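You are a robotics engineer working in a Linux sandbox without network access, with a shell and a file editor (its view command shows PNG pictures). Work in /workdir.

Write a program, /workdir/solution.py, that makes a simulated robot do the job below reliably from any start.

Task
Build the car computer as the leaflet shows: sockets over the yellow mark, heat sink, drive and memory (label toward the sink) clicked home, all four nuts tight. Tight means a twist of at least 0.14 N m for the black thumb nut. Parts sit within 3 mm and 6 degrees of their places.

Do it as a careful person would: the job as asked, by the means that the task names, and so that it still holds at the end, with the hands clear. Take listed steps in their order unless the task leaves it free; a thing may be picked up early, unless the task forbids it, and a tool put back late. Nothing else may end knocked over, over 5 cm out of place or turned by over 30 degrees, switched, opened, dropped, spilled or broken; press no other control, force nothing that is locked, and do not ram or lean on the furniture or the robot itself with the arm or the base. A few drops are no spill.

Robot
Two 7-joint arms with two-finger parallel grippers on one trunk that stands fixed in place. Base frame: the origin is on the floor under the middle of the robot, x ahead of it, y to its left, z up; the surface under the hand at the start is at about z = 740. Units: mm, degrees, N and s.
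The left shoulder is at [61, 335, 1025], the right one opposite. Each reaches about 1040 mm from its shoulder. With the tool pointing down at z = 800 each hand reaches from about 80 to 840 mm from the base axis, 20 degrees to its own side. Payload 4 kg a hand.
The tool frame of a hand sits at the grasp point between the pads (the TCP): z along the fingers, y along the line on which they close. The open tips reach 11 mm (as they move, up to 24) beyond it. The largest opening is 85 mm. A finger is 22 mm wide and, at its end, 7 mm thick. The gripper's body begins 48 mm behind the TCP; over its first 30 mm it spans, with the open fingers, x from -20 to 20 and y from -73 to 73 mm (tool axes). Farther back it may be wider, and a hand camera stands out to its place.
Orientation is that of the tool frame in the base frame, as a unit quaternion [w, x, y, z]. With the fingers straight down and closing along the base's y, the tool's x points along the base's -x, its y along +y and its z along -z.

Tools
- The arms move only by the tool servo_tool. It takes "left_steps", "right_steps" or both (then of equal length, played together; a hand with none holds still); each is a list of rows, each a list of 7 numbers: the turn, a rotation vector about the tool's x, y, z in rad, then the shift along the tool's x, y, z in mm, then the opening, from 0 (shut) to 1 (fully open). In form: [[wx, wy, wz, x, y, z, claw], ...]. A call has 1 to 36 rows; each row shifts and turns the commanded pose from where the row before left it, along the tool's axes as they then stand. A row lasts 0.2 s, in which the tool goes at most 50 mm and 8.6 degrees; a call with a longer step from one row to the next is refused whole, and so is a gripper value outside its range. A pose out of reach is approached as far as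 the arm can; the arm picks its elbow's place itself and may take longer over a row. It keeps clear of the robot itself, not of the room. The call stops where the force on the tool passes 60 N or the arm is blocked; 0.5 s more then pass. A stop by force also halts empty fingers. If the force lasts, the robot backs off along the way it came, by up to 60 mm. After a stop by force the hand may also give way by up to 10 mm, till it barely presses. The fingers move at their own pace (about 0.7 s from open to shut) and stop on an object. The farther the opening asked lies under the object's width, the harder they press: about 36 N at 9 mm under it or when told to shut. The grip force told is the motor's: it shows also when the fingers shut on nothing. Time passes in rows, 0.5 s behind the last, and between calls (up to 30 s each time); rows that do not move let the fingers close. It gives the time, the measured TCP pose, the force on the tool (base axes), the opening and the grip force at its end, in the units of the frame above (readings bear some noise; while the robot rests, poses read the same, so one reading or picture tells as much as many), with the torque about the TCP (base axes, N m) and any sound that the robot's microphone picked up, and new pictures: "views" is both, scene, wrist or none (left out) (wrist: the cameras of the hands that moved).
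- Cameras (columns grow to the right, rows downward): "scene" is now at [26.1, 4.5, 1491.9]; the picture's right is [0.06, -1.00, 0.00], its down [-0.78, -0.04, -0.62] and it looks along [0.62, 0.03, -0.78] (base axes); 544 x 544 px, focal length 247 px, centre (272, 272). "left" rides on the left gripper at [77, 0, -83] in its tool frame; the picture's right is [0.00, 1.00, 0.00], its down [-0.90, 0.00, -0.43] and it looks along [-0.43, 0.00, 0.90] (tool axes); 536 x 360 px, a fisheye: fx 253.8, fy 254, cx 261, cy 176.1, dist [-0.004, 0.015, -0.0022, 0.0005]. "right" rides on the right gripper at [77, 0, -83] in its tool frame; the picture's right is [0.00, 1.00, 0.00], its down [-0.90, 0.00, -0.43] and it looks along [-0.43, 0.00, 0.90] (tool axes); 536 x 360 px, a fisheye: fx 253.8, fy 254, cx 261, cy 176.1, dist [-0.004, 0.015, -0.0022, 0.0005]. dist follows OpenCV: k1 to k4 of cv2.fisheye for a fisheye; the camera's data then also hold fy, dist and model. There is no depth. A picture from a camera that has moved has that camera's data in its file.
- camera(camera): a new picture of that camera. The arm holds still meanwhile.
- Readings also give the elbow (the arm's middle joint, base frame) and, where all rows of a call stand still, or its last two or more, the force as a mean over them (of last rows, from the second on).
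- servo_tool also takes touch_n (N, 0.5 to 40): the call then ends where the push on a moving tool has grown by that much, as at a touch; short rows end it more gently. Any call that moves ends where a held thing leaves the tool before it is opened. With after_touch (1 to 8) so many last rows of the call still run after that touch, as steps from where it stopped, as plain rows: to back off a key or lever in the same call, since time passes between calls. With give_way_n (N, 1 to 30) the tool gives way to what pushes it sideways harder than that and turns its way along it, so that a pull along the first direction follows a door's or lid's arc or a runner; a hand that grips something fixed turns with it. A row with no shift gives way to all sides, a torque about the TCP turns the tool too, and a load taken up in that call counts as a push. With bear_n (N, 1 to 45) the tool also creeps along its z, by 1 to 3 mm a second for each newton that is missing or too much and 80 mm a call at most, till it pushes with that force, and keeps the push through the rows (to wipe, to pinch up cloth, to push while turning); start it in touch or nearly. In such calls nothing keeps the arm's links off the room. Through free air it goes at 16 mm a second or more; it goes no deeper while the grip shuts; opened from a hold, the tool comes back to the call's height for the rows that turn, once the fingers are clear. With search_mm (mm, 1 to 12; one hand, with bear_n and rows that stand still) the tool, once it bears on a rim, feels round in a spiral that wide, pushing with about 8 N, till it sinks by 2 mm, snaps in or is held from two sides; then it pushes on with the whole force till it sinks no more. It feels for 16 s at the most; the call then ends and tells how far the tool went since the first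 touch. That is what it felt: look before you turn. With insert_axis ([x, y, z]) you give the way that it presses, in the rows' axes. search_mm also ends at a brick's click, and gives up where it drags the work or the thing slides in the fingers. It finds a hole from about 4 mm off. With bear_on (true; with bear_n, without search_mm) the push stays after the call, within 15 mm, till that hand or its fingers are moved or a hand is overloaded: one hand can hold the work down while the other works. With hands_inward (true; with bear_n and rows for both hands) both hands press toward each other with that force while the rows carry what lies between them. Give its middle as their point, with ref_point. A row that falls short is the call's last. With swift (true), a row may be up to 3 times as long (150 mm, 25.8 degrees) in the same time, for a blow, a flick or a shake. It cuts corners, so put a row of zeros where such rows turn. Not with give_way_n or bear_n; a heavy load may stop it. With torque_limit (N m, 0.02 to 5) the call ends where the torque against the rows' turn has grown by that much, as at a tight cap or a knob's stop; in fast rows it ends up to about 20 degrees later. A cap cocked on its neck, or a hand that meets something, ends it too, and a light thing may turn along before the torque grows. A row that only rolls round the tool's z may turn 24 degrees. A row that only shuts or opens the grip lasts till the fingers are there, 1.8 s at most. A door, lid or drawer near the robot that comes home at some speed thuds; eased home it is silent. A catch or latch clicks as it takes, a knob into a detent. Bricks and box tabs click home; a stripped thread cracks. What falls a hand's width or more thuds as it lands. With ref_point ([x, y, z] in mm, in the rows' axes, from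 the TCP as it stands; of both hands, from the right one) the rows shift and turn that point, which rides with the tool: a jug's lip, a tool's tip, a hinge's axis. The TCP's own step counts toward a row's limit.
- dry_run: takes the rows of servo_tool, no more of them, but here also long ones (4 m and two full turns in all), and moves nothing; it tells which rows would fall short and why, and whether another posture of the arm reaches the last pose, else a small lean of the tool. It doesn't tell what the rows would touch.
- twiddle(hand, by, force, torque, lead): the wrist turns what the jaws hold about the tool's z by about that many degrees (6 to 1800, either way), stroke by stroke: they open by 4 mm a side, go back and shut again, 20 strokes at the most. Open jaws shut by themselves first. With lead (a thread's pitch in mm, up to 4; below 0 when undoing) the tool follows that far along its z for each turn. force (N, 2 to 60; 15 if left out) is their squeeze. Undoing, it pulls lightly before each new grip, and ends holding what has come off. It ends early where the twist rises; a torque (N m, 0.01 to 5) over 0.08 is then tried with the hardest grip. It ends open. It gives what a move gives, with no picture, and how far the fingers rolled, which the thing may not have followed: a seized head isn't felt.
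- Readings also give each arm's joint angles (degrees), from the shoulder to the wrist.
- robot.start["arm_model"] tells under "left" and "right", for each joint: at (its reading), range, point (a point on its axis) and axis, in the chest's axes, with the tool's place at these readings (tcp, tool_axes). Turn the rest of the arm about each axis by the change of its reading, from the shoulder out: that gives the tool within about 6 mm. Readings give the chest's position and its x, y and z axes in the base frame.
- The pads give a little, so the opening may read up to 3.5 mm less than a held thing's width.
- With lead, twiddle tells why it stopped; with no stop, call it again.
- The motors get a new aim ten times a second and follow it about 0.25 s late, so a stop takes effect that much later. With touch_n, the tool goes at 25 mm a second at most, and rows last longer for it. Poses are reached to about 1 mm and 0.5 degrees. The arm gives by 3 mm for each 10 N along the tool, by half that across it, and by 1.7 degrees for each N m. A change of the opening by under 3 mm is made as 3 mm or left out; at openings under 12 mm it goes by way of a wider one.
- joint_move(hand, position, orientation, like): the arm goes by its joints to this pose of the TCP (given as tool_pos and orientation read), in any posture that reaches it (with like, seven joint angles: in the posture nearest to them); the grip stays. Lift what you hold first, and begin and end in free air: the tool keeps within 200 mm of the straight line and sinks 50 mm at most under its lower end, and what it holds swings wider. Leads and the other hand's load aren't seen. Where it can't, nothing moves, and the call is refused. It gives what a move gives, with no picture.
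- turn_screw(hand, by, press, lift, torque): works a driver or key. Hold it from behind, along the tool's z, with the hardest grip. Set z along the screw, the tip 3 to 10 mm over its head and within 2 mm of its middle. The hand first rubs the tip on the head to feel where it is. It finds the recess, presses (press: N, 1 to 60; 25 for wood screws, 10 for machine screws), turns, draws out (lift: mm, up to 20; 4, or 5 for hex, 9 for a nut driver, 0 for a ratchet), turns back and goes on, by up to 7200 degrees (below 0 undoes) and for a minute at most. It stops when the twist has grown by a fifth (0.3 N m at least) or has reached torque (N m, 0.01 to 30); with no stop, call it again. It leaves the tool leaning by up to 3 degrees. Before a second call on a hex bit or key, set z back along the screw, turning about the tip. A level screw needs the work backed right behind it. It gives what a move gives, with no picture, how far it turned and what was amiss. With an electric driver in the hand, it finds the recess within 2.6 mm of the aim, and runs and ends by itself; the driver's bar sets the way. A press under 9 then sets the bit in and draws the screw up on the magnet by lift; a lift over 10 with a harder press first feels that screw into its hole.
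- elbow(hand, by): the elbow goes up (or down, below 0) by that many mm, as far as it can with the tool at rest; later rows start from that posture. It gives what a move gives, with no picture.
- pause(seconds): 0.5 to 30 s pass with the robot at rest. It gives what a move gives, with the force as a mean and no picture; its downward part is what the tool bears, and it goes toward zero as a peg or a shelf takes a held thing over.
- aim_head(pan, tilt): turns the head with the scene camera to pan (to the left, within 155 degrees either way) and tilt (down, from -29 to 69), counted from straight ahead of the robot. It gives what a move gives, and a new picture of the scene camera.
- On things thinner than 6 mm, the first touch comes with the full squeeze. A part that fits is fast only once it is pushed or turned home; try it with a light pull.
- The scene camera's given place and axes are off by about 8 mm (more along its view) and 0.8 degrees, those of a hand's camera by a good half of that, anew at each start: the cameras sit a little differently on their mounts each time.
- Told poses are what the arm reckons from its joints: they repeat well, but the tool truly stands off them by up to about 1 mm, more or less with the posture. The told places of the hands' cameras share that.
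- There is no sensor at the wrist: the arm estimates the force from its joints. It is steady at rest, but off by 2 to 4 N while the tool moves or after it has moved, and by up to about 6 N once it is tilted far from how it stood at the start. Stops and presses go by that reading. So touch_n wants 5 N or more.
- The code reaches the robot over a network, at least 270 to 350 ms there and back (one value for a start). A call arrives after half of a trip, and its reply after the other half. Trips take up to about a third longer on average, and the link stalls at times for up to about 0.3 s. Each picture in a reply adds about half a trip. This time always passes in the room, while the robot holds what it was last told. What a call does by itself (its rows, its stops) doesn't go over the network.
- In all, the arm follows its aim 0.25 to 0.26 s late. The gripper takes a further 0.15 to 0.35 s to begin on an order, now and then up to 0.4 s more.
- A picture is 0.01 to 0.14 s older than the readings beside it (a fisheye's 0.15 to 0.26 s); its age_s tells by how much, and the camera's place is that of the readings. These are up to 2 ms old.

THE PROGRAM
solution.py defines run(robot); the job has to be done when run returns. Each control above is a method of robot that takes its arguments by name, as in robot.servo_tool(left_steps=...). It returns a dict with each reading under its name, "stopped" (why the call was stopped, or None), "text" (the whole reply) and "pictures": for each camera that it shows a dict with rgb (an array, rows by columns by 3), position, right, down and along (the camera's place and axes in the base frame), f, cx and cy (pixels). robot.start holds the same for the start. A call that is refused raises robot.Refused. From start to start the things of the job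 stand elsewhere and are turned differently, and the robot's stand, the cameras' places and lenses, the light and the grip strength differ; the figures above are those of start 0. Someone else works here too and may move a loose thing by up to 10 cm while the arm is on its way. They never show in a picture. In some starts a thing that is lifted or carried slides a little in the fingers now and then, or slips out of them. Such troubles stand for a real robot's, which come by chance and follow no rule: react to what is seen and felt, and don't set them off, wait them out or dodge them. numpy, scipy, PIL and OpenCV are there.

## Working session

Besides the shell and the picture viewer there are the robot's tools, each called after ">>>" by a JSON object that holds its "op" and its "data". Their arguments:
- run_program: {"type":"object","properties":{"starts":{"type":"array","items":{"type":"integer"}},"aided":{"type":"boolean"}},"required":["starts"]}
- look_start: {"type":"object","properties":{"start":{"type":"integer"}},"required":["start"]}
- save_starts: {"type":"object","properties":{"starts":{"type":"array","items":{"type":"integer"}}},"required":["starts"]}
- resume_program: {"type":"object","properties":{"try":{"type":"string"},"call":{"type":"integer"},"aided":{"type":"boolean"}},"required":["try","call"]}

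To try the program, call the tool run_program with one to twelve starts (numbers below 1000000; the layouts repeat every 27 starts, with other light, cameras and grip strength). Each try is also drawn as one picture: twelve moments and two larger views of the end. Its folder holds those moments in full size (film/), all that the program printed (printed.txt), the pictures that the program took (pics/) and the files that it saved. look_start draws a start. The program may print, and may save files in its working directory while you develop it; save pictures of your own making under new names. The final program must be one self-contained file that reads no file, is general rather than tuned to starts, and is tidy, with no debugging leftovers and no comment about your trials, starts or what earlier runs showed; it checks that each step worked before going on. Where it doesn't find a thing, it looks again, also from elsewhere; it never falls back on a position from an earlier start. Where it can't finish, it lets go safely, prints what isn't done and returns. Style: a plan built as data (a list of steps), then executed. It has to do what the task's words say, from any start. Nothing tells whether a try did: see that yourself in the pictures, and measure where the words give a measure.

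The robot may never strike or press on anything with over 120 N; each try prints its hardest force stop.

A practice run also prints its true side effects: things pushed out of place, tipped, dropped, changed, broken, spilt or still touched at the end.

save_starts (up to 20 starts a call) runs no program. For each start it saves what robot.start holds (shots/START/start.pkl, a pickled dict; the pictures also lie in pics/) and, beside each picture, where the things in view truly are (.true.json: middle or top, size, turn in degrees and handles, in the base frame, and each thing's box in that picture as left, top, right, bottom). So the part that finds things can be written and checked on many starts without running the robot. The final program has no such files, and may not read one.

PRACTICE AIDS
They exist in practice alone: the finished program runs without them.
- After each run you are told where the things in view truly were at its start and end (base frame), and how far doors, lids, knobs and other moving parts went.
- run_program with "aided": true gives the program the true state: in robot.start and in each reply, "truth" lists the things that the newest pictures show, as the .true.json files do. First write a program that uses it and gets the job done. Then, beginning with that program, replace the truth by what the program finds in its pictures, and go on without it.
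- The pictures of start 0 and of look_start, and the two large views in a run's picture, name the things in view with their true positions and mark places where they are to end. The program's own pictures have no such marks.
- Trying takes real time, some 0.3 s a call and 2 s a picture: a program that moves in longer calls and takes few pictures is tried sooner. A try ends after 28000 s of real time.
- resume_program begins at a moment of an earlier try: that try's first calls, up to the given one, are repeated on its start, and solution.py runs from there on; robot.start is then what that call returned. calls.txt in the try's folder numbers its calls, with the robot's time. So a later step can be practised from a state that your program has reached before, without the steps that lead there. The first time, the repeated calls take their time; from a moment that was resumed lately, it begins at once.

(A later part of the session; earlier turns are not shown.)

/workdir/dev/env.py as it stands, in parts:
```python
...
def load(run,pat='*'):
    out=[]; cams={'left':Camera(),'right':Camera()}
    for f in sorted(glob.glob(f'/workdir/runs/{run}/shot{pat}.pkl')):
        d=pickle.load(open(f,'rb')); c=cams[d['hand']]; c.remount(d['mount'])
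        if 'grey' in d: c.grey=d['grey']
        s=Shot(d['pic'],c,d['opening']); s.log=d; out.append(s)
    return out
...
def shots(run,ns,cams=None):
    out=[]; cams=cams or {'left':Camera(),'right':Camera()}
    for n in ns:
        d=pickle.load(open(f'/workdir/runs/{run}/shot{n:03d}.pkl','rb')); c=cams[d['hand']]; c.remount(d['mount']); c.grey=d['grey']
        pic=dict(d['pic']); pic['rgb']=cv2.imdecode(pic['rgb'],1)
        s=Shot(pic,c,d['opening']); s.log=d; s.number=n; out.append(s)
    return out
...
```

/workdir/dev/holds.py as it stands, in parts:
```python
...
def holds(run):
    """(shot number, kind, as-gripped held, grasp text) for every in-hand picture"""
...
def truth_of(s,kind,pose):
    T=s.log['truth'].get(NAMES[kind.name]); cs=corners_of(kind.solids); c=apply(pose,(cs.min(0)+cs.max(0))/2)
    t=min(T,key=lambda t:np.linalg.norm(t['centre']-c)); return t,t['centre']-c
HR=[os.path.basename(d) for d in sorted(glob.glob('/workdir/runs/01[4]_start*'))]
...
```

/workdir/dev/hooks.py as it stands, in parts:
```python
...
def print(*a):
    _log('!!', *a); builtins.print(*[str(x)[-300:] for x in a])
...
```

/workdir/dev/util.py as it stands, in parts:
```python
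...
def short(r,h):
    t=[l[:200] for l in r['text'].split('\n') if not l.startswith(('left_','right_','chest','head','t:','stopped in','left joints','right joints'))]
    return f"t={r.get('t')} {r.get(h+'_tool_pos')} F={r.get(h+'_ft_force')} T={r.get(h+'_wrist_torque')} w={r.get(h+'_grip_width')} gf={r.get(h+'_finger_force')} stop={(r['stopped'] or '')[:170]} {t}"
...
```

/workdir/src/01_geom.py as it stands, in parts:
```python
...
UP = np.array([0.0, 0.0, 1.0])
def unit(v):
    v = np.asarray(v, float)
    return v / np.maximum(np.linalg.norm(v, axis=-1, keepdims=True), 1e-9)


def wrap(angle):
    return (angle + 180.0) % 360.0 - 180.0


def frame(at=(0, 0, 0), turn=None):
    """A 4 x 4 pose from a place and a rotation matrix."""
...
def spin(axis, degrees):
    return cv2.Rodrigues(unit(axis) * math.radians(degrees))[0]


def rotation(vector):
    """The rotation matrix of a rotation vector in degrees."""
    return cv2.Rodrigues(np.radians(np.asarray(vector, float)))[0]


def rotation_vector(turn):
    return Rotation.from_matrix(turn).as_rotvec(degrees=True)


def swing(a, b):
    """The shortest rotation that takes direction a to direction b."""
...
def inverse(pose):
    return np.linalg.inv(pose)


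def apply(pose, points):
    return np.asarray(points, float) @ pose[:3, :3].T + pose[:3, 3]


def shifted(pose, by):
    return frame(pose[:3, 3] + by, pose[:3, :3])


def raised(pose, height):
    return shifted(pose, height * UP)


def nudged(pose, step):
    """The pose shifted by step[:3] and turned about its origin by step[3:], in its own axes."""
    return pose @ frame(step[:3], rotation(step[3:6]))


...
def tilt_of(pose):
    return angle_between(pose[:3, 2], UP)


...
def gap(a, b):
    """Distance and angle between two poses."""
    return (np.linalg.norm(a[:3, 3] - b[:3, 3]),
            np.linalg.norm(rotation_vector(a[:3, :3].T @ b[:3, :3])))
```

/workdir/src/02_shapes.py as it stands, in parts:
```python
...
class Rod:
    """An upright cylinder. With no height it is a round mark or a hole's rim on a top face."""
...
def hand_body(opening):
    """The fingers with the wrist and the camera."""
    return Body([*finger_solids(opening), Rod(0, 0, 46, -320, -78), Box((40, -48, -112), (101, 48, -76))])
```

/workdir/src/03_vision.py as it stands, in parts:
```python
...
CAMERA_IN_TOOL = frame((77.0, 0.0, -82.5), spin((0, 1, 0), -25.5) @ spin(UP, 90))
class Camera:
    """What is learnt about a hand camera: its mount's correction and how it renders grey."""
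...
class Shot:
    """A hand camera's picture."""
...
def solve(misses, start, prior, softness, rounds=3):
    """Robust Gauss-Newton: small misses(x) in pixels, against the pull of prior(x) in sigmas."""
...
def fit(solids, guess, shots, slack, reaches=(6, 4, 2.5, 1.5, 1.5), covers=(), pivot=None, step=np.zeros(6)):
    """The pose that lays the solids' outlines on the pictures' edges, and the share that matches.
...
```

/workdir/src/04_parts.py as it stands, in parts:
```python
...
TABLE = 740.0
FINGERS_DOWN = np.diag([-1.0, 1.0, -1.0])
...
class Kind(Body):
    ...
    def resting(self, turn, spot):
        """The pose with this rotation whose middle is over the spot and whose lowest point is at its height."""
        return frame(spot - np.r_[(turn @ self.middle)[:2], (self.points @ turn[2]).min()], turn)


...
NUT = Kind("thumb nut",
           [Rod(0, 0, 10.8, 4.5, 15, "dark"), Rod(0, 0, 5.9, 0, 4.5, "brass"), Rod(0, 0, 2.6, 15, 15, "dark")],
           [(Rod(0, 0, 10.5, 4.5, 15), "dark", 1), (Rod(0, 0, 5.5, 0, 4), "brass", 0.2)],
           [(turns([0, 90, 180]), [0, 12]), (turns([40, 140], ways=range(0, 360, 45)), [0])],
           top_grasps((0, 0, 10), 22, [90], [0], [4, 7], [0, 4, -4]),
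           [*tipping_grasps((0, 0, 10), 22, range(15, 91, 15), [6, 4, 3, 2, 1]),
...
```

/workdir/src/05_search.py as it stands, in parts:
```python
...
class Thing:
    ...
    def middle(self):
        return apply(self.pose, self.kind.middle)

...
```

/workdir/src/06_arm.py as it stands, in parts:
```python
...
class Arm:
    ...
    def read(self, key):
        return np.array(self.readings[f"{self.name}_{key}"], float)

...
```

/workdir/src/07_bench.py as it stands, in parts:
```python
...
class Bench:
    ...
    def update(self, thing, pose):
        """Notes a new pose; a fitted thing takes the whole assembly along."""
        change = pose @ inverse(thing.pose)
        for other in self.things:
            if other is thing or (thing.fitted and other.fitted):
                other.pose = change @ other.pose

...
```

```bash
cd /workdir; cat > /tmp/a.py <<'E'
exec(open('/workdir/dev/holds.py').read().split("if __name__")[0])
from collections import defaultdict
R=defaultdict(list)
TOP=[Rod(0,0,10.6,15,15,'dark'),Rod(0,0,2.6,15,15,'dark')]
for run in HR:
    for n,kind,held,pick,idx in holds(run):
        if 'lean' not in pick or tilt_of(shots(run,[n])[0].tool@held)>8: continue
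        s,=shots(run,[n]); guess=s.tool@held
        t,d=truth_of(s,kind,guess)
        for name,solids in ((kind.name,kind.solids),)+((('nut top',TOP),) if kind is NUT else ()):
            row=[]
            for dz in (0,-3):
                pivot=s.tool@frame((0,0,18+dz)); g=s.tool@frame((0,0,dz))@held
                pose,share=fit(solids,g,[s],(0.4,0.2,2,0.3,0.6,0.4),(5,3,1.5,1.5),pivot=pivot)
                e=inverse(s.tool)@pose; row+=[share,*(e[:3,3]-held[:3,3]),gap(e,held)[1]]
            if t['tilt'] not in (0,1,2,3,4,5,180): print('odd',run,n,name,np.round(row,2))
            else: R[name].append(row)
np.set_printoptions(precision=2)
for k,v in R.items():
    v=np.array(v); print(k,len(v)); print('   min',v.min(0)); print('   med',np.median(v,0)); print('   max',v.max(0))
E
python3 /tmp/a.py; awk '/begin spacer 4/,/begin top/' runs/014_start3/log.txt | grep -E 'PICK|refresh|!!' | cut -c1-190
```

```text
odd 014_start15 118 thumb nut [ 0.82 -0.3  -0.03 -0.05  0.09  0.79 -0.12 -0.02 -0.36  0.08]
odd 014_start15 118 nut top [ 0.67 -0.06  0.01 -0.22  0.35  0.69  0.06  0.01 -0.4   0.36]
odd 014_start15 124 thumb nut [ 0.85 -0.31 -0.06 -0.02  0.07  0.85 -0.16 -0.06 -0.32  0.04]
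odd 014_start15 124 nut top [ 0.6  -0.04 -0.01 -0.2   0.29  0.6   0.09 -0.01 -0.38  0.3 ]
odd 014_start15 125 thumb nut [ 0.69 -0.1  -0.03 -0.1   0.27  0.67  0.04 -0.03 -0.35  0.23]
odd 014_start15 125 nut top [ 0.64 -0.05  0.   -0.24  0.32  0.69  0.08  0.   -0.42  0.33]
odd 014_start4 126 thumb nut [ 0.21 -0.14 -0.01 -2.69  0.03  0.24 -0.02 -0.04 -2.94  0.01]
odd 014_start4 126 nut top [ 0.29 -0.13  0.02 -2.88  0.1   0.21 -0.03 -0.01 -3.14  0.01]
odd 014_start4 127 thumb nut [ 0.24 -0.09  0.01 -2.54  0.08  0.47 -0.31 -0.05 -5.77  0.05]
odd 014_start4 127 nut top [ 0.24 -0.14  0.01 -2.83  0.05  0.18 -0.02  0.   -3.05  0.01]
odd 014_start7 50 flash drive [ 0.04 -0.09 -0.   -1.93  0.    0.04  0.03  0.   -2.3   0.  ]
odd 014_start7 51 flash drive [ 0.28  0.09 -0.02 -0.    0.04  0.24  0.06 -0.01 -3.16  0.03]
main board 18
   min [ 0.72 -0.65 -0.16 -0.57  0.25  0.72 -0.64 -0.16 -0.58  0.25]
   med [ 0.76 -0.06 -0.09 -0.31  0.4   0.76 -0.04 -0.08 -0.33  0.41]
   max [0.82 0.13 0.26 0.34 1.41 0.82 0.14 0.26 0.33 1.45]
heat sink 18
   min [ 0.47 -0.01 -0.21 -0.88  0.06  0.36 -0.21 -0.19 -5.94  0.05]
   med [ 0.69  0.24 -0.05 -0.5   0.19  0.67  0.31 -0.07 -0.6   0.16]
   max [0.94 0.82 0.2  0.41 0.39 0.94 0.91 0.2  0.21 0.42]
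flash drive 18
   min [ 0.2  -0.09 -0.24 -0.83  0.02  0.08 -0.02 -0.25 -2.59  0.04]
   med [ 0.38  0.1  -0.04  0.07  0.11  0.34  0.25 -0.04 -0.95  0.12]
   max [0.56 0.33 0.13 2.57 0.23 0.52 0.39 0.15 0.16 0.24]
memory card 12
   min [ 0.31 -0.   -0.43 -0.73  0.03  0.22 -0.01 -0.37 -3.93  0.08]
   med [ 0.54  0.02  0.01 -0.28  0.18  0.47  0.02  0.07 -3.21  0.4 ]
   max [ 0.63  0.1   0.3   0.28  0.7   0.6   0.12  0.29 -2.63  0.7 ]
spacer 49
   min [ 0.68 -0.32 -0.2  -1.15  0.01  0.26 -0.22 -0.19 -3.01  0.02]
   med [ 0.98  0.08  0.03 -0.22  0.23  0.98  0.2   0.03 -0.38  0.24]
   max [1.   0.47 0.25 0.89 0.5  1.   1.18 0.25 0.19 1.29]
top plate 12
   min [ 0.64 -0.65 -0.18 -0.39  0.19  0.65 -0.64 -0.18 -0.42  0.19]
   med [ 0.69 -0.27 -0.12 -0.06  0.39  0.7  -0.25 -0.11 -0.1   0.4 ]
   max [ 0.75  0.43  0.    0.21  0.62  0.75  0.46 -0.03  0.2   0.69]
thumb nut 64
   min [ 0.37 -0.31 -0.15 -1.45  0.01  0.39 -0.15 -0.2  -1.7   0.  ]
   med [ 0.6  -0.12 -0.01  0.35  0.15  0.58  0.04 -0.   -0.03  0.11]
   max [0.89 0.09 0.19 1.31 0.31 0.87 0.17 0.19 0.65 0.3 ]
nut top 64
   min [ 0.45 -0.09 -0.19 -0.71  0.01  0.4   0.02 -0.2  -0.96  0.01]
   med [ 0.61  0.02 -0.02  0.36  0.13  0.62  0.16 -0.02  0.12  0.12]
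   max [0.8  0.13 0.16 1.36 0.41 0.82 0.28 0.2  1.06 0.4 ]
[336|630]  refresh #90,91 cpu 1.0 spacer(461.7,31.8,744.4 y-87.1 t89.8) m1.42 vs[-1,-1,-1 y-88.0 T90] | loose {'he': 0, 'sp': 1, 'th': 4}
[336|630]  PICK left spacer cost 76 (416.7,30.6,744.6 y91.5 t90.2) -> (387.6,82.3,745.9 y60.0 t90.0) lean 6,0 grasp [ 0.  24.4 35. ]
[354|661]  refresh #94,95 cpu 0.8 spacer(426.8,59.8,744.2 y61.0 t90.2) m1.47 vs[-1,-0,-2 y-119.0 T90] | loose {'he': 0, 'sp': 1, 'th': 4}
[354|661]  PICK left spacer cost 72 (387.6,81.8,744.0 y60.7 t89.8) -> (387.6,82.3,745.9 y60.0 t90.0) lean 3,0 grasp [ 0.  24.4 35. ]
[372|691]  refresh #98,99 cpu 1.0 spacer(427.0,59.8,744.6 y60.2 t90.6) m1.47 vs[-0,-1,-2 y-120.0 T90] | loose {'he': 0, 'sp': 1, 'th': 4}
[372|691]  PICK left spacer cost 74 (388.2,82.6,744.1 y59.6 t89.4) -> (387.6,82.3,745.9 y60.0 t90.0) lean 5,0 grasp [ 0.  24.4 35. ]
[390|724]  refresh #102,103 cpu 0.8 spacer(426.3,59.5,744.4 y60.4 t90.6) m1.46 vs[-1,-0,-2 y-120.0 T90] | loose {'he': 0, 'sp': 1, 'th': 4}
[390|724]  PICK left spacer cost 71 (387.6,82.4,743.9 y59.4 t89.4) -> (387.6,82.3,745.9 y60.0 t90.0) lean 2,0 grasp [ 0.  24.4 35. ]
[408|754]  refresh #106,107 cpu 0.8 spacer(426.8,59.6,744.4 y61.8 t90.6) m1.46 vs[-1,-0,-2 y-120.0 T90] | loose {'he': 0, 'sp': 1, 'th': 4}
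[408|754]  PICK left spacer cost 76 (387.8,82.1,743.9 y60.0 t89.4) -> (387.6,82.3,745.9 y60.0 t90.0) lean 5,0 grasp [ 0.  24.4 35. ]
[426|784]  refresh #110,111 cpu 0.9 spacer(424.1,55.9,743.9 y60.0 t90.2) m1.45 vs[-0,-1,-2 y-120.0 T90] | loose {'he': 0, 'sp': 1, 'th': 4}
[426|784]  PICK right spacer cost 77 (424.1,55.9,743.9 y-120.2 t90.2) -> (417.1,141.0,740.0 y180.0 t0.0) lean 30,60 grasp [ 0.  23.5 45.1]
[429|795] !! spacer 4: the spacer is no longer where it was seen
[438|814]  refresh #113,114 cpu 0.4 spacer(379.2,138.8,744.5 y56.5 t90.8) m1.26 vs[-0,1,-2 y-124.0 T90] | loose {'he': 0, 'sp': 1, 'th': 4}
[447|834]  refresh #113,114,115,116,117 cpu 3.6 spacer(342.5,163.9,744.9 y54.3 t89.6) m1.28 vs[0,0,-1 y-124.0 T90] | loose {'he': 0, 'sp': 1, 'th': 4}
[453|849]  refresh #118,119 cpu 0.7 spacer(379.4,138.2,744.6 y56.3 t90.5) m1.48 vs[-0,-0,-2 y-124.0 T90] | loose {'he': 0, 'sp': 1, 'th': 4}
[453|849]  PICK left spacer cost 71 (342.3,163.7,744.2 y55.4 t89.5) -> (417.1,81.0,740.0 y120.0 t0.0) lean 30,60 grasp [ 0.  22.7 44.6]
[472|888]  refresh #122,123 cpu 0.3 spacer(417.5,81.9,738.9 y-4.8 t0.2) m1.34 vs[1,-0,-1 y-39.0 T180] | loose {'he': 0, 'sp': 1, 'th': 4}
[472|888]  PICK left spacer cost 0 (417.5,81.9,738.9 y55.2 t0.2) -> (543.2,-32.6,767.9 y59.7 t0.2) lean 0,0 grasp [ 0.   0.  51.4]
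```

```bash
cd /workdir; cp -r src src_014; for k in 'memory card' 'flash drive' 'spacer' 'thumb nut' 'heat sink'; do echo -n "$k: "; grep -h -A3 "PICK.* $k cost" runs/014*/log.txt | grep -o "measure #[0-9]* $k [A-Za-z]* share [0-9.]*" | awk '{print $NF}' | sort -n | head -12 | tr '\n' ' '; echo; done
cat > src/06_arm.py <<'E'
# ---------------------------------------------------------------- arms

ROOF = TABLE + 108  # a hand or load above this height clears all that is on the bench
STIFFNESS = 1.5  # N/mm
ELBOW_RADIUS = 78
HAND_BALLS = np.array([(0, 0, -309, 68), (70, 0, -94, 72), (0, 0, -45, 85)])  # round wrist, camera and fingers


class Trouble(Exception):
    """Something did not go as it should."""


class Blocked(Trouble):
    """A hand could not get to where it was sent."""


def tool_pose(at, yaw, lean=(0, 0, 0)):
    """Fingers down, turned by yaw (0: camera toward the robot), then leant by a rotation vector."""
    return frame(at, rotation(lean) @ spin(UP, yaw) @ FINGERS_DOWN)


def backed(tool, distance):
    return shifted(tool, -distance * tool[:3, 2])


def view_pose(target, distance, yaw, pitch, roll):
    """A tool pose from which the camera sees the target just above the fingers."""
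    tool = tool_pose((0, 0, 0), yaw) @ frame(turn=spin((1, 0, 0), roll) @ spin((0, 1, 0), pitch))
    return shifted(tool, target - apply(tool @ CAMERA_IN_TOOL, distance * unit((0, -0.14, 1))))


class Walls:
    """Planes that the arms keep off, each given by a point and the direction away from it."""

    def __init__(self, points, normals):
        self.normals = unit(normals)
        self.offsets = (self.normals * points).sum(1)

    def clearance(self, points):
        return (points @ self.normals.T - self.offsets).min(-1)


class Linkage:
    """An arm's joints. The robot turns them as little as it can, so its postures can be foreseen."""

    def __init__(self, model, chest):
        self.points, self.axes = np.add(model["point"], chest), np.array(model["axis"])
        self.at, self.limits = np.array(model["at"]), np.array(model["range"])[:, 1]
        self.tool = frame(np.add(model["tcp"], chest), np.transpose(model["tool_axes"]))

    def chain(self, angles):
        """The joints' places, the tool's pose and how each joint moves it (in radians and 300 mm)."""
        moved, points, axes = np.eye(4), [], []
        for point, axis, change in zip(self.points, self.axes, angles - self.at):
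            points.append(apply(moved, point))
            axes.append(moved[:3, :3] @ axis)
            turn = spin(axis, change)
            moved = moved @ frame(point - turn @ point, turn)
        tool = moved @ self.tool
        return np.array(points), tool, np.c_[np.cross(axes, tool[:3, 3] - points) / 300, axes].T

    def toward(self, angles, goal):
        for share in (0.5, 1, 1):
            _, tool, slopes = self.chain(angles)
            miss = np.r_[np.degrees(goal[:3, 3] - tool[:3, 3]) / 300, rotation_vector(goal[:3, :3] @ tool[:3, :3].T)]
            angles = angles + share * slopes.T @ np.linalg.solve(slopes @ slopes.T + 1e-4 * np.eye(6), miss)
        return angles

    def swings(self, angles):
        """Runs of postures, each a small step from the last, that swing the elbow while the tool stays put."""
        _, tool, slopes = self.chain(angles)
        free, runs = np.linalg.svd(slopes)[2][-1], [[]]
        for way in (free, -free):
            run, posture = [], angles
            for _ in range(9):
                posture = self.toward(posture + 28 * way, tool)
                if (np.abs(posture) > self.limits - 2)[::2].any() or (np.abs(posture) > self.limits).any():
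                    break
                run = [*run, posture]
                runs.append(run)
                onward = np.linalg.svd(self.chain(posture)[2])[2][-1]
                way = onward * np.sign(onward @ way)
        return runs


class Arm:
    def __init__(self, robot, name, readings):
        self.robot, self.name, self.readings = robot, name, readings
        self.linkage = Linkage(robot.start["arm_model"][name], robot.start["chest position"])
        joints = self.linkage.points
        self.shoulder, self.hand = joints[1], math.dist(self.linkage.tool[:3, 3], joints[5])
        self.upper, self.fore = math.dist(joints[1], joints[3]), math.dist(joints[3], joints[5])
        self.side = 1 if name == "left" else -1
        outward = np.array([[0, self.side, 0]])
        self.walls = Walls(self.shoulder + 180 * outward, -outward)  # assumed until the bench has been seen
        self.camera, self.bias = Camera(), np.zeros(3)
        self.claw, self.clicked = 85.0, False
        self.load, self.width = None, 0.0
        self.held = self.gripped = np.eye(4)  # the load's pose in the tool's frame: as last seen, and as taken
        self.aim = self.pose  # the pose last commanded, from which the next rows count

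    def read(self, key):
        return np.array(self.readings[f"{self.name}_{key}"], float)

    @property
    def opening(self):
        return float(self.read("grip_width"))

    @property
    def pose(self):
        w, x, y, z = self.read("orientation")
        return frame(self.read("tool_pos") + self.bias, Rotation.from_quat([x, y, z, w]).as_matrix())

    def call(self, control, **arguments):
        try:
            reply = getattr(self.robot, control)(**arguments)
        except self.robot.Refused as refusal:
            raise Blocked(f"the robot refused a move: {refusal}") from None
        self.readings.update(reply)
        stopped = reply.get("stopped") or ""
        if control != "camera" and ("now the measured one" in stopped or control != "servo_tool"):
            self.aim = self.pose
        self.clicked |= any(line.startswith("heard") and ("snap" in line or "click" in line)
                            for line in reply["text"].splitlines())
        if self.load:
            self.load.pose = self.pose @ self.held
            if self.opening < 0.6 * self.width or "left the tool" in stopped:
                thing, self.load = self.load, None
                thing.pose = thing.kind.resting(np.eye(3), (*thing.middle[:2], TABLE))
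                raise Trouble(f"the {thing.kind.name} slipped out of the fingers")
        return reply

    # ---- what is within reach

    def wrist(self, tools):
        """Where the wrist is, seen from the shoulder, for one tool pose or an array of them."""
        return tools[..., :3, 3] - self.hand * tools[..., :3, 2] - self.shoulder

    def spare(self, tools):
        return self.upper + self.fore - np.linalg.norm(self.wrist(tools), axis=-1)

    def bearing(self, tools):
        wrist = self.wrist(tools)
        return np.degrees(np.arctan2(wrist[..., 1], wrist[..., 0]))

    def roll(self, tools):
        """The tool's yaw, counted from the middle of the wrist's range."""
        yaw = np.arctan2(-tools[..., 1, 0] - tools[..., 0, 1], tools[..., 1, 1] - tools[..., 0, 0])
        return wrap(np.degrees(yaw) - self.bearing(tools) - 180)

    def off_walls(self, tools):
        return np.all([self.walls.clearance(tools[..., :3, :] @ (*ball[:3], 1)) > ball[3] for ball in HAND_BALLS], 0)

    def strain(self, tools):
        """How awkward each tool pose is with the elbow up; infinite where it is out of reach."""
        wrist, spare = self.wrist(tools), np.minimum(self.spare(tools), self.spare(tools + frame(40 * UP) - np.eye(4)))
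        span, bearing = np.linalg.norm(wrist, axis=-1), np.radians(self.bearing(tools))
        dip = np.arccos(wrist[..., 2] / span) + np.arccos(
            np.clip((span ** 2 + self.fore ** 2 - self.upper ** 2) / (2 * span * self.fore), -1, 1))
        forearm = np.stack([np.sin(dip) * np.cos(bearing), np.sin(dip) * np.sin(bearing), np.cos(dip)], -1)
        bend = np.degrees(np.arccos(np.clip((forearm * tools[..., :3, 2]).sum(-1), -1, 1)))
        lean = np.degrees(np.arccos(np.clip(-tools[..., 2, 2], -1, 1)))
        roll = np.abs(self.roll(tools))
        cost = 0.03 * roll + 0.3 * lean + 0.4 * sum(np.maximum(0, excess) for excess in (
            45 - spare, roll - 110, bend - 95, 20 - bend, 380 - span))
        on_side = self.side * (self.shoulder + wrist)[..., 1] > -170
        possible = (spare > 6) & (span > 300) & (roll < 155) & (bend < 110) & (lean < 66) & on_side
        return np.where(possible & self.off_walls(tools) & self.off_walls(tools @ frame(-50 * UP)), cost, np.inf)

    def within_reach(self, tool, spare=5):
        """The pose, drawn toward the shoulder as far as it has to be."""
        for _ in range(150):
            if self.spare(tool) >= spare:
                return tool
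            tool = shifted(tool, -2 * unit(self.wrist(tool) * (1, 1, 0)))
        raise Blocked(f"a place lies far out of the {self.name} arm's reach")

    def lowest(self, tool):
        """The height of the lowest point of the hand and its load."""
        points = hand_body(round(self.claw)).points
        if self.load:
            points = np.r_[points, apply(self.held, self.load.kind.points)]
        return apply(tool, points)[:, 2].min()

    # ---- minding the elbow

    def foresee(self, angles, path):
        """Along a path: the room between elbow and walls, and how uneasy the posture is (above 1: too much)."""
        rooms, uneases = [], []
        for pose in path:
            angles = self.linkage.toward(angles, self.within_reach(pose, 12))
            elbow, wrist = self.linkage.chain(angles)[0][[3, 5]] - self.shoulder
            across = unit(np.cross(UP, wrist))
            swivel = math.degrees(math.atan2(abs(elbow @ across), elbow @ np.cross(unit(wrist), across)))
            rooms.append(self.walls.clearance(self.shoulder + elbow) - ELBOW_RADIUS)
            uneases.append(max(swivel / 45, 1.5 - rooms[-1] / 40, 1.1 + (abs(angles) - self.linkage.limits).max() / 40))
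        return np.array(rooms), np.array(uneases)

    def swing_elbow(self, path):
        """Takes up, with the tool at rest, the posture from which the path is easiest."""
        angles = self.read("joint angles")

        def cost(run):
            excess = np.maximum(self.foresee([angles, *run][-1], path)[1] - 0.7, 0)
            return np.average(excess ** 2, weights=0.9 ** np.arange(len(path))) + 0.002 * len(run)

        place = {"position": self.read("tool_pos").tolist(), "orientation": self.read("orientation").tolist()}
        for posture in min(self.linkage.swings(angles), key=cost):
            self.call("joint_move", hand=self.name, like=posture.tolist(), **place)

    def fly(self, *goals, speed):
        """Moves by way of high goals, halting up there to swing the elbow aside where that is needed."""
        path, done = [self.aim, *self.path(goals, speed, 8)], 0
        high = [k for k, pose in enumerate(path) if self.lowest(pose) > ROOF - 5]
        for halt in [*high[:-1:5], *high[-1:], len(path) - 1]:
            rooms, uneases = self.foresee(self.read("joint angles"), path[done:])
            if uneases.max() <= 1:
                halt = len(path) - 1
            if rooms[:halt + 1 - done].min() < min(rooms[0], 5):
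                raise Blocked(f"the {self.name} elbow would meet a wall")
            if halt > done:
                self.glide(path[done + 1:halt + 1])
            done = halt
            if done == len(path) - 1:
                return
            self.swing_elbow(path[done:])

    # ---- moving

    def path(self, goals, speed, turn):
        """Poses along straight runs through the goals, turning the way round which keeps off the wrist's stop."""
        path, last = [], self.aim
        for goal in goals:
            yaw0, yaw1 = (self.bearing(pose) + 180 + self.roll(pose) for pose in (last, goal))
            lean0, lean1 = (rotation_vector(swing(-UP, pose[:3, 2])) for pose in (last, goal))
            if gap(last, goal)[1] < 10:
                yaw1 = yaw0 + wrap(yaw1 - yaw0)
            start, way = last[:3, 3], goal[:3, 3] - last[:3, 3]
            angle = abs(yaw1 - yaw0) + np.linalg.norm(lean1 - lean0)
            count = max(1, math.ceil(max(np.linalg.norm(way) / speed, angle / turn)))
            path += [tool_pose(start + share * way, yaw0 + share * (yaw1 - yaw0), lean0 + share * (lean1 - lean0))
                     for share in np.arange(1, count + 1) / count]
            last = path[-1]
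            if np.linalg.norm(way) > 20:
                path.append(last)
        return path

    def play(self, path, **options):
        """Sends the tool through the poses, one to a row, and tells why it was stopped, if it was."""
        for first in range(0, len(path), 36):
            rows = []
            for pose in path[first:first + 36]:
                step, self.aim = inverse(self.aim) @ pose, pose
                rows.append(np.r_[np.radians(rotation_vector(step[:3, :3])), step[:3, 3], self.claw / 85].tolist())
            stopped = self.call("servo_tool", **{f"{self.name}_steps": rows}, views="none", **options)["stopped"]
            if stopped:
                return stopped
        return None

    def glide(self, path):
        """Follows a path through free air; where the tool ends up corrects what is known of its aim."""
        stopped = self.play(path)
        distance, angle = gap(self.aim, self.pose)
        offset = inverse(self.aim) @ self.pose
        share = 1.0 if stopped or distance > 1.8 or angle > 1.2 else 0.3
        self.aim = nudged(self.aim, share * np.r_[offset[:3, 3], rotation_vector(offset[:3, :3])])
        if stopped:
            raise Blocked(f"the {self.name} arm was {stopped}")

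    def move(self, *goals, speed, turn=8.0):
        self.glide(self.path(goals, speed, turn))

    def settle(self, goal):
        """Moves to a nearby pose, and again if it is missed."""
        for _ in range(3):
            self.move(goal, speed=15)
            if gap(goal, self.pose)[0] < 0.9:
                return
        if gap(goal, self.pose)[0] > 3:
            raise Blocked(f"the {self.name} arm fell short")

    def feel(self, goal, speed, force=9):
        """Goes toward the goal till it is there or something holds it up; tells how far it is left short."""
        way = unit(goal[:3, 3] - self.aim[:3, 3])
        left = np.inf
        for _ in range(6):
            stopped = self.play(self.path([goal], speed, 3), touch_n=force)
            left, before = (goal[:3, 3] - self.pose[:3, 3]) @ way, left
            if stopped:
                self.aim = shifted(goal, -left * way)
            if not stopped or before - left < 1 or left < 1:
                break
        return left

    def press(self, force, **options):
        """Bears straight down with this force, which leaves the aim below the tool by what the arm gives."""
        self.play([self.aim] * 5, bear_n=force, insert_axis=(-self.pose[2, :3]).tolist(), **options)
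        over = self.pose if options else self.aim
        self.aim = raised(over, self.pose[2, 3] - over[2, 3] - max(self.read("ft_force")[2], 0) / STIFFNESS)

    def grip(self, opening):
        self.claw = float(min(opening, 85))
        self.play([self.aim])
        return self.opening

    def look(self):
        shot = Shot(self.call("camera", camera=self.name)["pictures"][self.name], self.camera, self.opening)
        drift = shot.tool[:3, 3] - self.pose[:3, 3]
        self.bias, self.aim = self.bias + drift, shifted(self.aim, drift)
        if self.load:
            self.load.pose = shot.tool @ self.held
        return shot


E
ls src
```

```text
memory card: 0.23 0.26 0.35 0.39 0.42 0.42 0.44 0.60 
flash drive: 0.49 0.62 0.63 0.64 0.66 0.68 0.68 0.69 0.69 0.72 
spacer: 0.06 0.80 0.82 0.84 0.85 0.89 0.91 0.92 0.92 0.92 0.92 0.93 
thumb nut: 0.53 0.53 0.53 0.56 0.56 0.56 0.56 0.58 0.60 0.60 0.60 0.61 
heat sink: 0.69 0.88 0.90 0.92 0.94 0.95 0.98 0.98 1.00 1.00 
00_head.py
01_geom.py
02_shapes.py
03_vision.py
04_parts.py
05_search.py
06_arm.py
07_bench.py
08_planner.py
09_job.py
```

```bash
cd /workdir; ls; wc -l src/*.py src_014/*.py dev/*.py; cat src/00_head.py src/01_geom.py src/02_shapes.py
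```

```text
__pycache__
dev
pics
runs
shots
solution.py
src
src_014
start0
tab.py
v
    13 src/00_head.py
    88 src/01_geom.py
   181 src/02_shapes.py
   185 src/03_vision.py
   146 src/04_parts.py
   194 src/05_search.py
   314 src/06_arm.py
   133 src/07_bench.py
   143 src/08_planner.py
   391 src/09_job.py
    13 src_014/00_head.py
    88 src_014/01_geom.py
   181 src_014/02_shapes.py
   185 src_014/03_vision.py
   146 src_014/04_parts.py
   194 src_014/05_search.py
   199 src_014/06_arm.py
   133 src_014/07_bench.py
   143 src_014/08_planner.py
   391 src_014/09_job.py
    60 dev/ba.py
     9 dev/basetrack.py
    18 dev/cal_off.py
    39 dev/e1.py
    17 dev/e2.py
    61 dev/e3.py
    44 dev/e4.py
    36 dev/e5.py
    35 dev/e6.py
    34 dev/e7.py
    37 dev/e8.py
    71 dev/env.py
    19 dev/fk.py
    25 dev/holds.py
   107 dev/hooks.py
    45 dev/lib0.py
    63 dev/meas1.py
    26 dev/meas2.py
    13 dev/meas3.py
    17 dev/ortho0.py
    41 dev/plan_off.py
     1 dev/short.py
     7 dev/sub.py
    24 dev/t.py
    70 dev/util.py
    13 dev/wall.py
  4393 total
"""Builds the car computer: finds the parts with the hand cameras, fits them in the leaflet's order."""
import contextlib
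import functools
import itertools
import math
import re
from collections import namedtuple

import cv2
import numpy as np
from scipy.spatial.transform import Rotation


# ---------------------------------------------------------------- geometry

UP = np.array([0.0, 0.0, 1.0])


def unit(v):
    v = np.asarray(v, float)
    return v / np.maximum(np.linalg.norm(v, axis=-1, keepdims=True), 1e-9)


def wrap(angle):
    return (angle + 180.0) % 360.0 - 180.0


def frame(at=(0, 0, 0), turn=None):
    """A 4 x 4 pose from a place and a rotation matrix."""
    pose = np.eye(4)
    pose[:3, 3] = at
    if turn is not None:
        pose[:3, :3] = turn
    return pose


def spin(axis, degrees):
    return cv2.Rodrigues(unit(axis) * math.radians(degrees))[0]


def rotation(vector):
    """The rotation matrix of a rotation vector in degrees."""
    return cv2.Rodrigues(np.radians(np.asarray(vector, float)))[0]


def rotation_vector(turn):
    return Rotation.from_matrix(turn).as_rotvec(degrees=True)


def swing(a, b):
    """The shortest rotation that takes direction a to direction b."""
    a, b = unit(a), unit(b)
    axis = np.cross(a, b)
    if np.linalg.norm(axis) < 1e-9:
        return np.eye(3) if a @ b > 0 else spin(np.cross(a, [0.6, 0.8, 0.0]), 180)
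    return spin(axis, angle_between(a, b))


def angle_between(a, b):
    return math.degrees(math.acos(np.clip(unit(a) @ unit(b), -1, 1)))


def inverse(pose):
    return np.linalg.inv(pose)


def apply(pose, points):
    return np.asarray(points, float) @ pose[:3, :3].T + pose[:3, 3]


def shifted(pose, by):
    return frame(pose[:3, 3] + by, pose[:3, :3])


def raised(pose, height):
    return shifted(pose, height * UP)


def nudged(pose, step):
    """The pose shifted by step[:3] and turned about its origin by step[3:], in its own axes."""
    return pose @ frame(step[:3], rotation(step[3:6]))


def heading(v):
    return math.degrees(math.atan2(v[1], v[0]))


def tilt_of(pose):
    return angle_between(pose[:3, 2], UP)


def flat(x, y, z, yaw):
    return frame((x, y, z), spin(UP, yaw))


def gap(a, b):
    """Distance and angle between two poses."""
    return (np.linalg.norm(a[:3, 3] - b[:3, 3]),
            np.linalg.norm(rotation_vector(a[:3, :3].T @ b[:3, :3])))


# ---------------------------------------------------------------- shapes

# How the log of (red, green, blue) changes on stepping onto a thing of each colour.
TINTS = {
    "dark": (-0.33, -0.33, -0.33), "light": (0.33, 0.33, 0.33), "green": (-0.8, 1.0, -0.2),
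    "brass": (0.5, 0.5, -1.0), "red": (1.0, -0.6, -0.4), "blue": (-1.0, 0.0, 0.8),
    "dark blue": (-0.9, -0.1, 0.4),
    "not green": (0.8, -1.0, 0.2), "any": (0.0, 0.0, 0.0),
}


def steps_along(length, pitch=2.0):
    count = max(3, min(24, int(length / pitch)))
    return (np.arange(count) + 0.5) / count


class Box:
    """A block between two corners. With no height it is a rectangular mark on a top face."""

    def __init__(self, low, high, tint=None):
        self.low, self.high, self.tint = np.array(low, float), np.array(high, float), tint

    def outline(self, eye):
        """Points, tangents and inward directions of the outline as seen from eye."""
        bounds, middle, found = (self.low, self.high), (self.low + self.high) / 2, []
        faces = (eye < self.low, eye > self.high)
        if self.low[2] == self.high[2] and not faces[1][2]:
            return found
        for k in range(3):
            i, j, length = (k + 1) % 3, (k + 2) % 3, self.high[k] - self.low[k]
            for a, b in ((0, 0), (0, 1), (1, 0), (1, 1)):
                front_i = faces[a][i] and (self.low[2] < self.high[2] or i == 2)
                front_j = faces[b][j] and (self.low[2] < self.high[2] or j == 2)
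                if length < 2.5 or front_i == front_j:
                    continue
                share = steps_along(length)
                points = np.tile(middle, (len(share), 1))
                points[:, i], points[:, j] = bounds[a][i], bounds[b][j]
                points[:, k] = self.low[k] + 0.6 + share * (length - 1.2)
                inward = middle - points
                inward[:, k] = 0
                found.append((points, np.tile(np.eye(3)[k], (len(share), 1)), unit(inward)))
        return found

    def blocks(self, eye, points, margin):
        """Whether the block, grown by margin, lies between eye and each point."""
        ray = points - eye
        ray[np.abs(ray) < 1e-9] = 1e-9
        a, b = (self.low - margin - eye) / ray, (self.high + margin - eye) / ray
        enter, leave = np.minimum(a, b).max(1), np.maximum(a, b).min(1)
        return (enter < leave) & (enter < 1) & (leave > 0) & (self.high[2] > self.low[2])

    def corners(self):
        return np.array([(x, y, z) for x in (self.low[0], self.high[0])
                         for y in (self.low[1], self.high[1]) for z in (self.low[2], self.high[2])])

    def skeleton(self):
        """Points along all edges."""
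        corners = self.corners()
        return np.concatenate([np.linspace(corners[a], corners[a | bit], 2 + int(math.dist(*corners[[a, a | bit]]) / 4))
                               for a in range(8) for bit in (1, 2, 4) if not a & bit])

    def distance(self, points):
        beyond = np.maximum(self.low - points, points - self.high)
        return np.linalg.norm(np.maximum(beyond, 0), axis=1) + np.minimum(beyond.max(1), 0)


class Rod:
    """An upright cylinder. With no height it is a round mark or a hole's rim on a top face."""

    def __init__(self, x, y, radius, z0, z1, tint=None):
        self.middle, self.radius, self.z0, self.z1, self.tint = np.array([x, y], float), radius, z0, z1, tint

    def ring(self, z, count):
        angle = np.arange(count) * 2 * math.pi / count
        outward = np.c_[np.cos(angle), np.sin(angle), np.zeros(count)]
        return np.r_[self.middle, z] + self.radius * outward, outward

    def outline(self, eye):
        found, centre = [], np.r_[self.middle, (self.z0 + self.z1) / 2]
        for z, cap_seen in ((self.z1, eye[2] > self.z1), (self.z0, eye[2] < self.z0)):
            points, outward = self.ring(z, 32 if self.radius > 5 else 20)
            if self.z0 == self.z1:
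                return [(points, np.cross(UP, outward), -outward)] if cap_seen else []
            keep = (((eye - points) * outward).sum(1) > 0) != cap_seen
            found.append((points[keep], np.cross(UP, outward[keep]), unit(centre - points[keep])))
        away = eye[:2] - self.middle
        if np.hypot(*away) > 1.5 * self.radius and self.z1 - self.z0 > 3:
            half = math.acos(self.radius / np.hypot(*away))
            z = self.z0 + steps_along(self.z1 - self.z0) * (self.z1 - self.z0)
            for angle in (math.atan2(away[1], away[0]) + half, math.atan2(away[1], away[0]) - half):
                outward = np.tile([math.cos(angle), math.sin(angle), 0.0], (len(z), 1))
                points = np.c_[np.tile(self.middle, (len(z), 1)), z] + self.radius * outward
                found.append((points, np.tile(UP, (len(z), 1)), -outward))
        return found

    def blocks(self, eye, points, margin):
        ray, start = points - eye, eye[:2] - self.middle
        ray[np.abs(ray) < 1e-9] = 1e-9
        a, b = (ray[:, :2] ** 2).sum(1), ray[:, :2] @ start
        square = b * b - a * (start @ start - (self.radius + margin) ** 2)
        root = np.sqrt(np.maximum(square, 0))
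        low, high = (self.z0 - margin - eye[2]) / ray[:, 2], (self.z1 + margin - eye[2]) / ray[:, 2]
        enter = np.maximum((-b - root) / a, np.minimum(low, high))
        leave = np.minimum((-b + root) / a, np.maximum(low, high))
        return (square > 0) & (enter < leave) & (enter < 1) & (leave > 0) & (self.z1 > self.z0)

    def corners(self):
        return np.r_[self.ring(self.z0, 16)[0], self.ring(self.z1, 16)[0]]

    def skeleton(self):
        count = 2 + int((self.z1 - self.z0) / max(self.radius, 5))
        return np.concatenate([self.ring(z, 16 if self.radius > 3 else 4)[0]
                               for z in np.linspace(self.z0, self.z1, count)])

    def distance(self, points):
        beyond = np.c_[np.hypot(*(points[:, :2] - self.middle).T) - self.radius,
                       np.maximum(self.z0 - points[:, 2], points[:, 2] - self.z1)]
        return np.linalg.norm(np.maximum(beyond, 0), axis=1) + np.minimum(beyond.max(1), 0)


def hidden(solids, pose, eye, points, margin):
    """Which points the solids at this pose hide from the eye (all in the base frame)."""
    back = inverse(pose)
    eye, points = apply(back, eye), apply(back, points)
    blocked = np.zeros(len(points), bool)
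    for solid in solids:
        blocked |= solid.blocks(eye, points, margin)
    return blocked


def corners_of(solids):
    return np.concatenate([solid.corners() for solid in solids])


def tip_reach(opening):
    """How far the finger tips reach beyond the TCP at this opening."""
    return math.sqrt(57.15 ** 2 - (opening / 2 - 5.4) ** 2) - 32.7


def finger_solids(opening):
    """The gripper's body, links and pads in its tool frame."""
    half, tip = opening / 2, tip_reach(opening)
    solids = [Box((-20, -48, -80), (20, 48, -48))]
    for side in (1, -1):
        for width, inner, outer, z0, z1 in ((11, half, half + 7.5, tip - 38, tip),
                                            (8, half + 5, half + 14, tip - 38, tip - 12),
                                            (14, half + 1, half + 32, tip - 58, tip - 36),
                                            (20, min(half, 14), max(half + 31, 62), -80, tip - 52)):
            y0, y1 = sorted((side * inner, side * outer))
            solids.append(Box((-width, y0, z0), (width, y1, z1)))
    return solids


class Body:
    """Solids together with points along their edges, for distances between bodies."""

    def __init__(self, solids):
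        self.solids, self.points = solids, np.concatenate([solid.skeleton() for solid in solids])
        self.bounds = Box(self.points.min(0), self.points.max(0))

    def distance(self, points):
        return np.min([solid.distance(points) for solid in self.solids], axis=0)

    def nearest(self, points, most):
        """The least distance of the points, or `most` if that is less."""
        points = points[self.bounds.distance(points) < most]
        return min(most, self.distance(points).min()) if len(points) else most

    def apart(self, other, offset, most):
        """The distance to another body whose pose in this one's frame is offset."""
        most = self.nearest(apply(offset, other.points), most)
        return other.nearest(apply(inverse(offset), self.points), most)


@functools.lru_cache(maxsize=None)
def hand_body(opening):
    """The fingers with the wrist and the camera."""
    return Body([*finger_solids(opening), Rod(0, 0, 46, -320, -78), Box((40, -48, -112), (101, 48, -76))])
```

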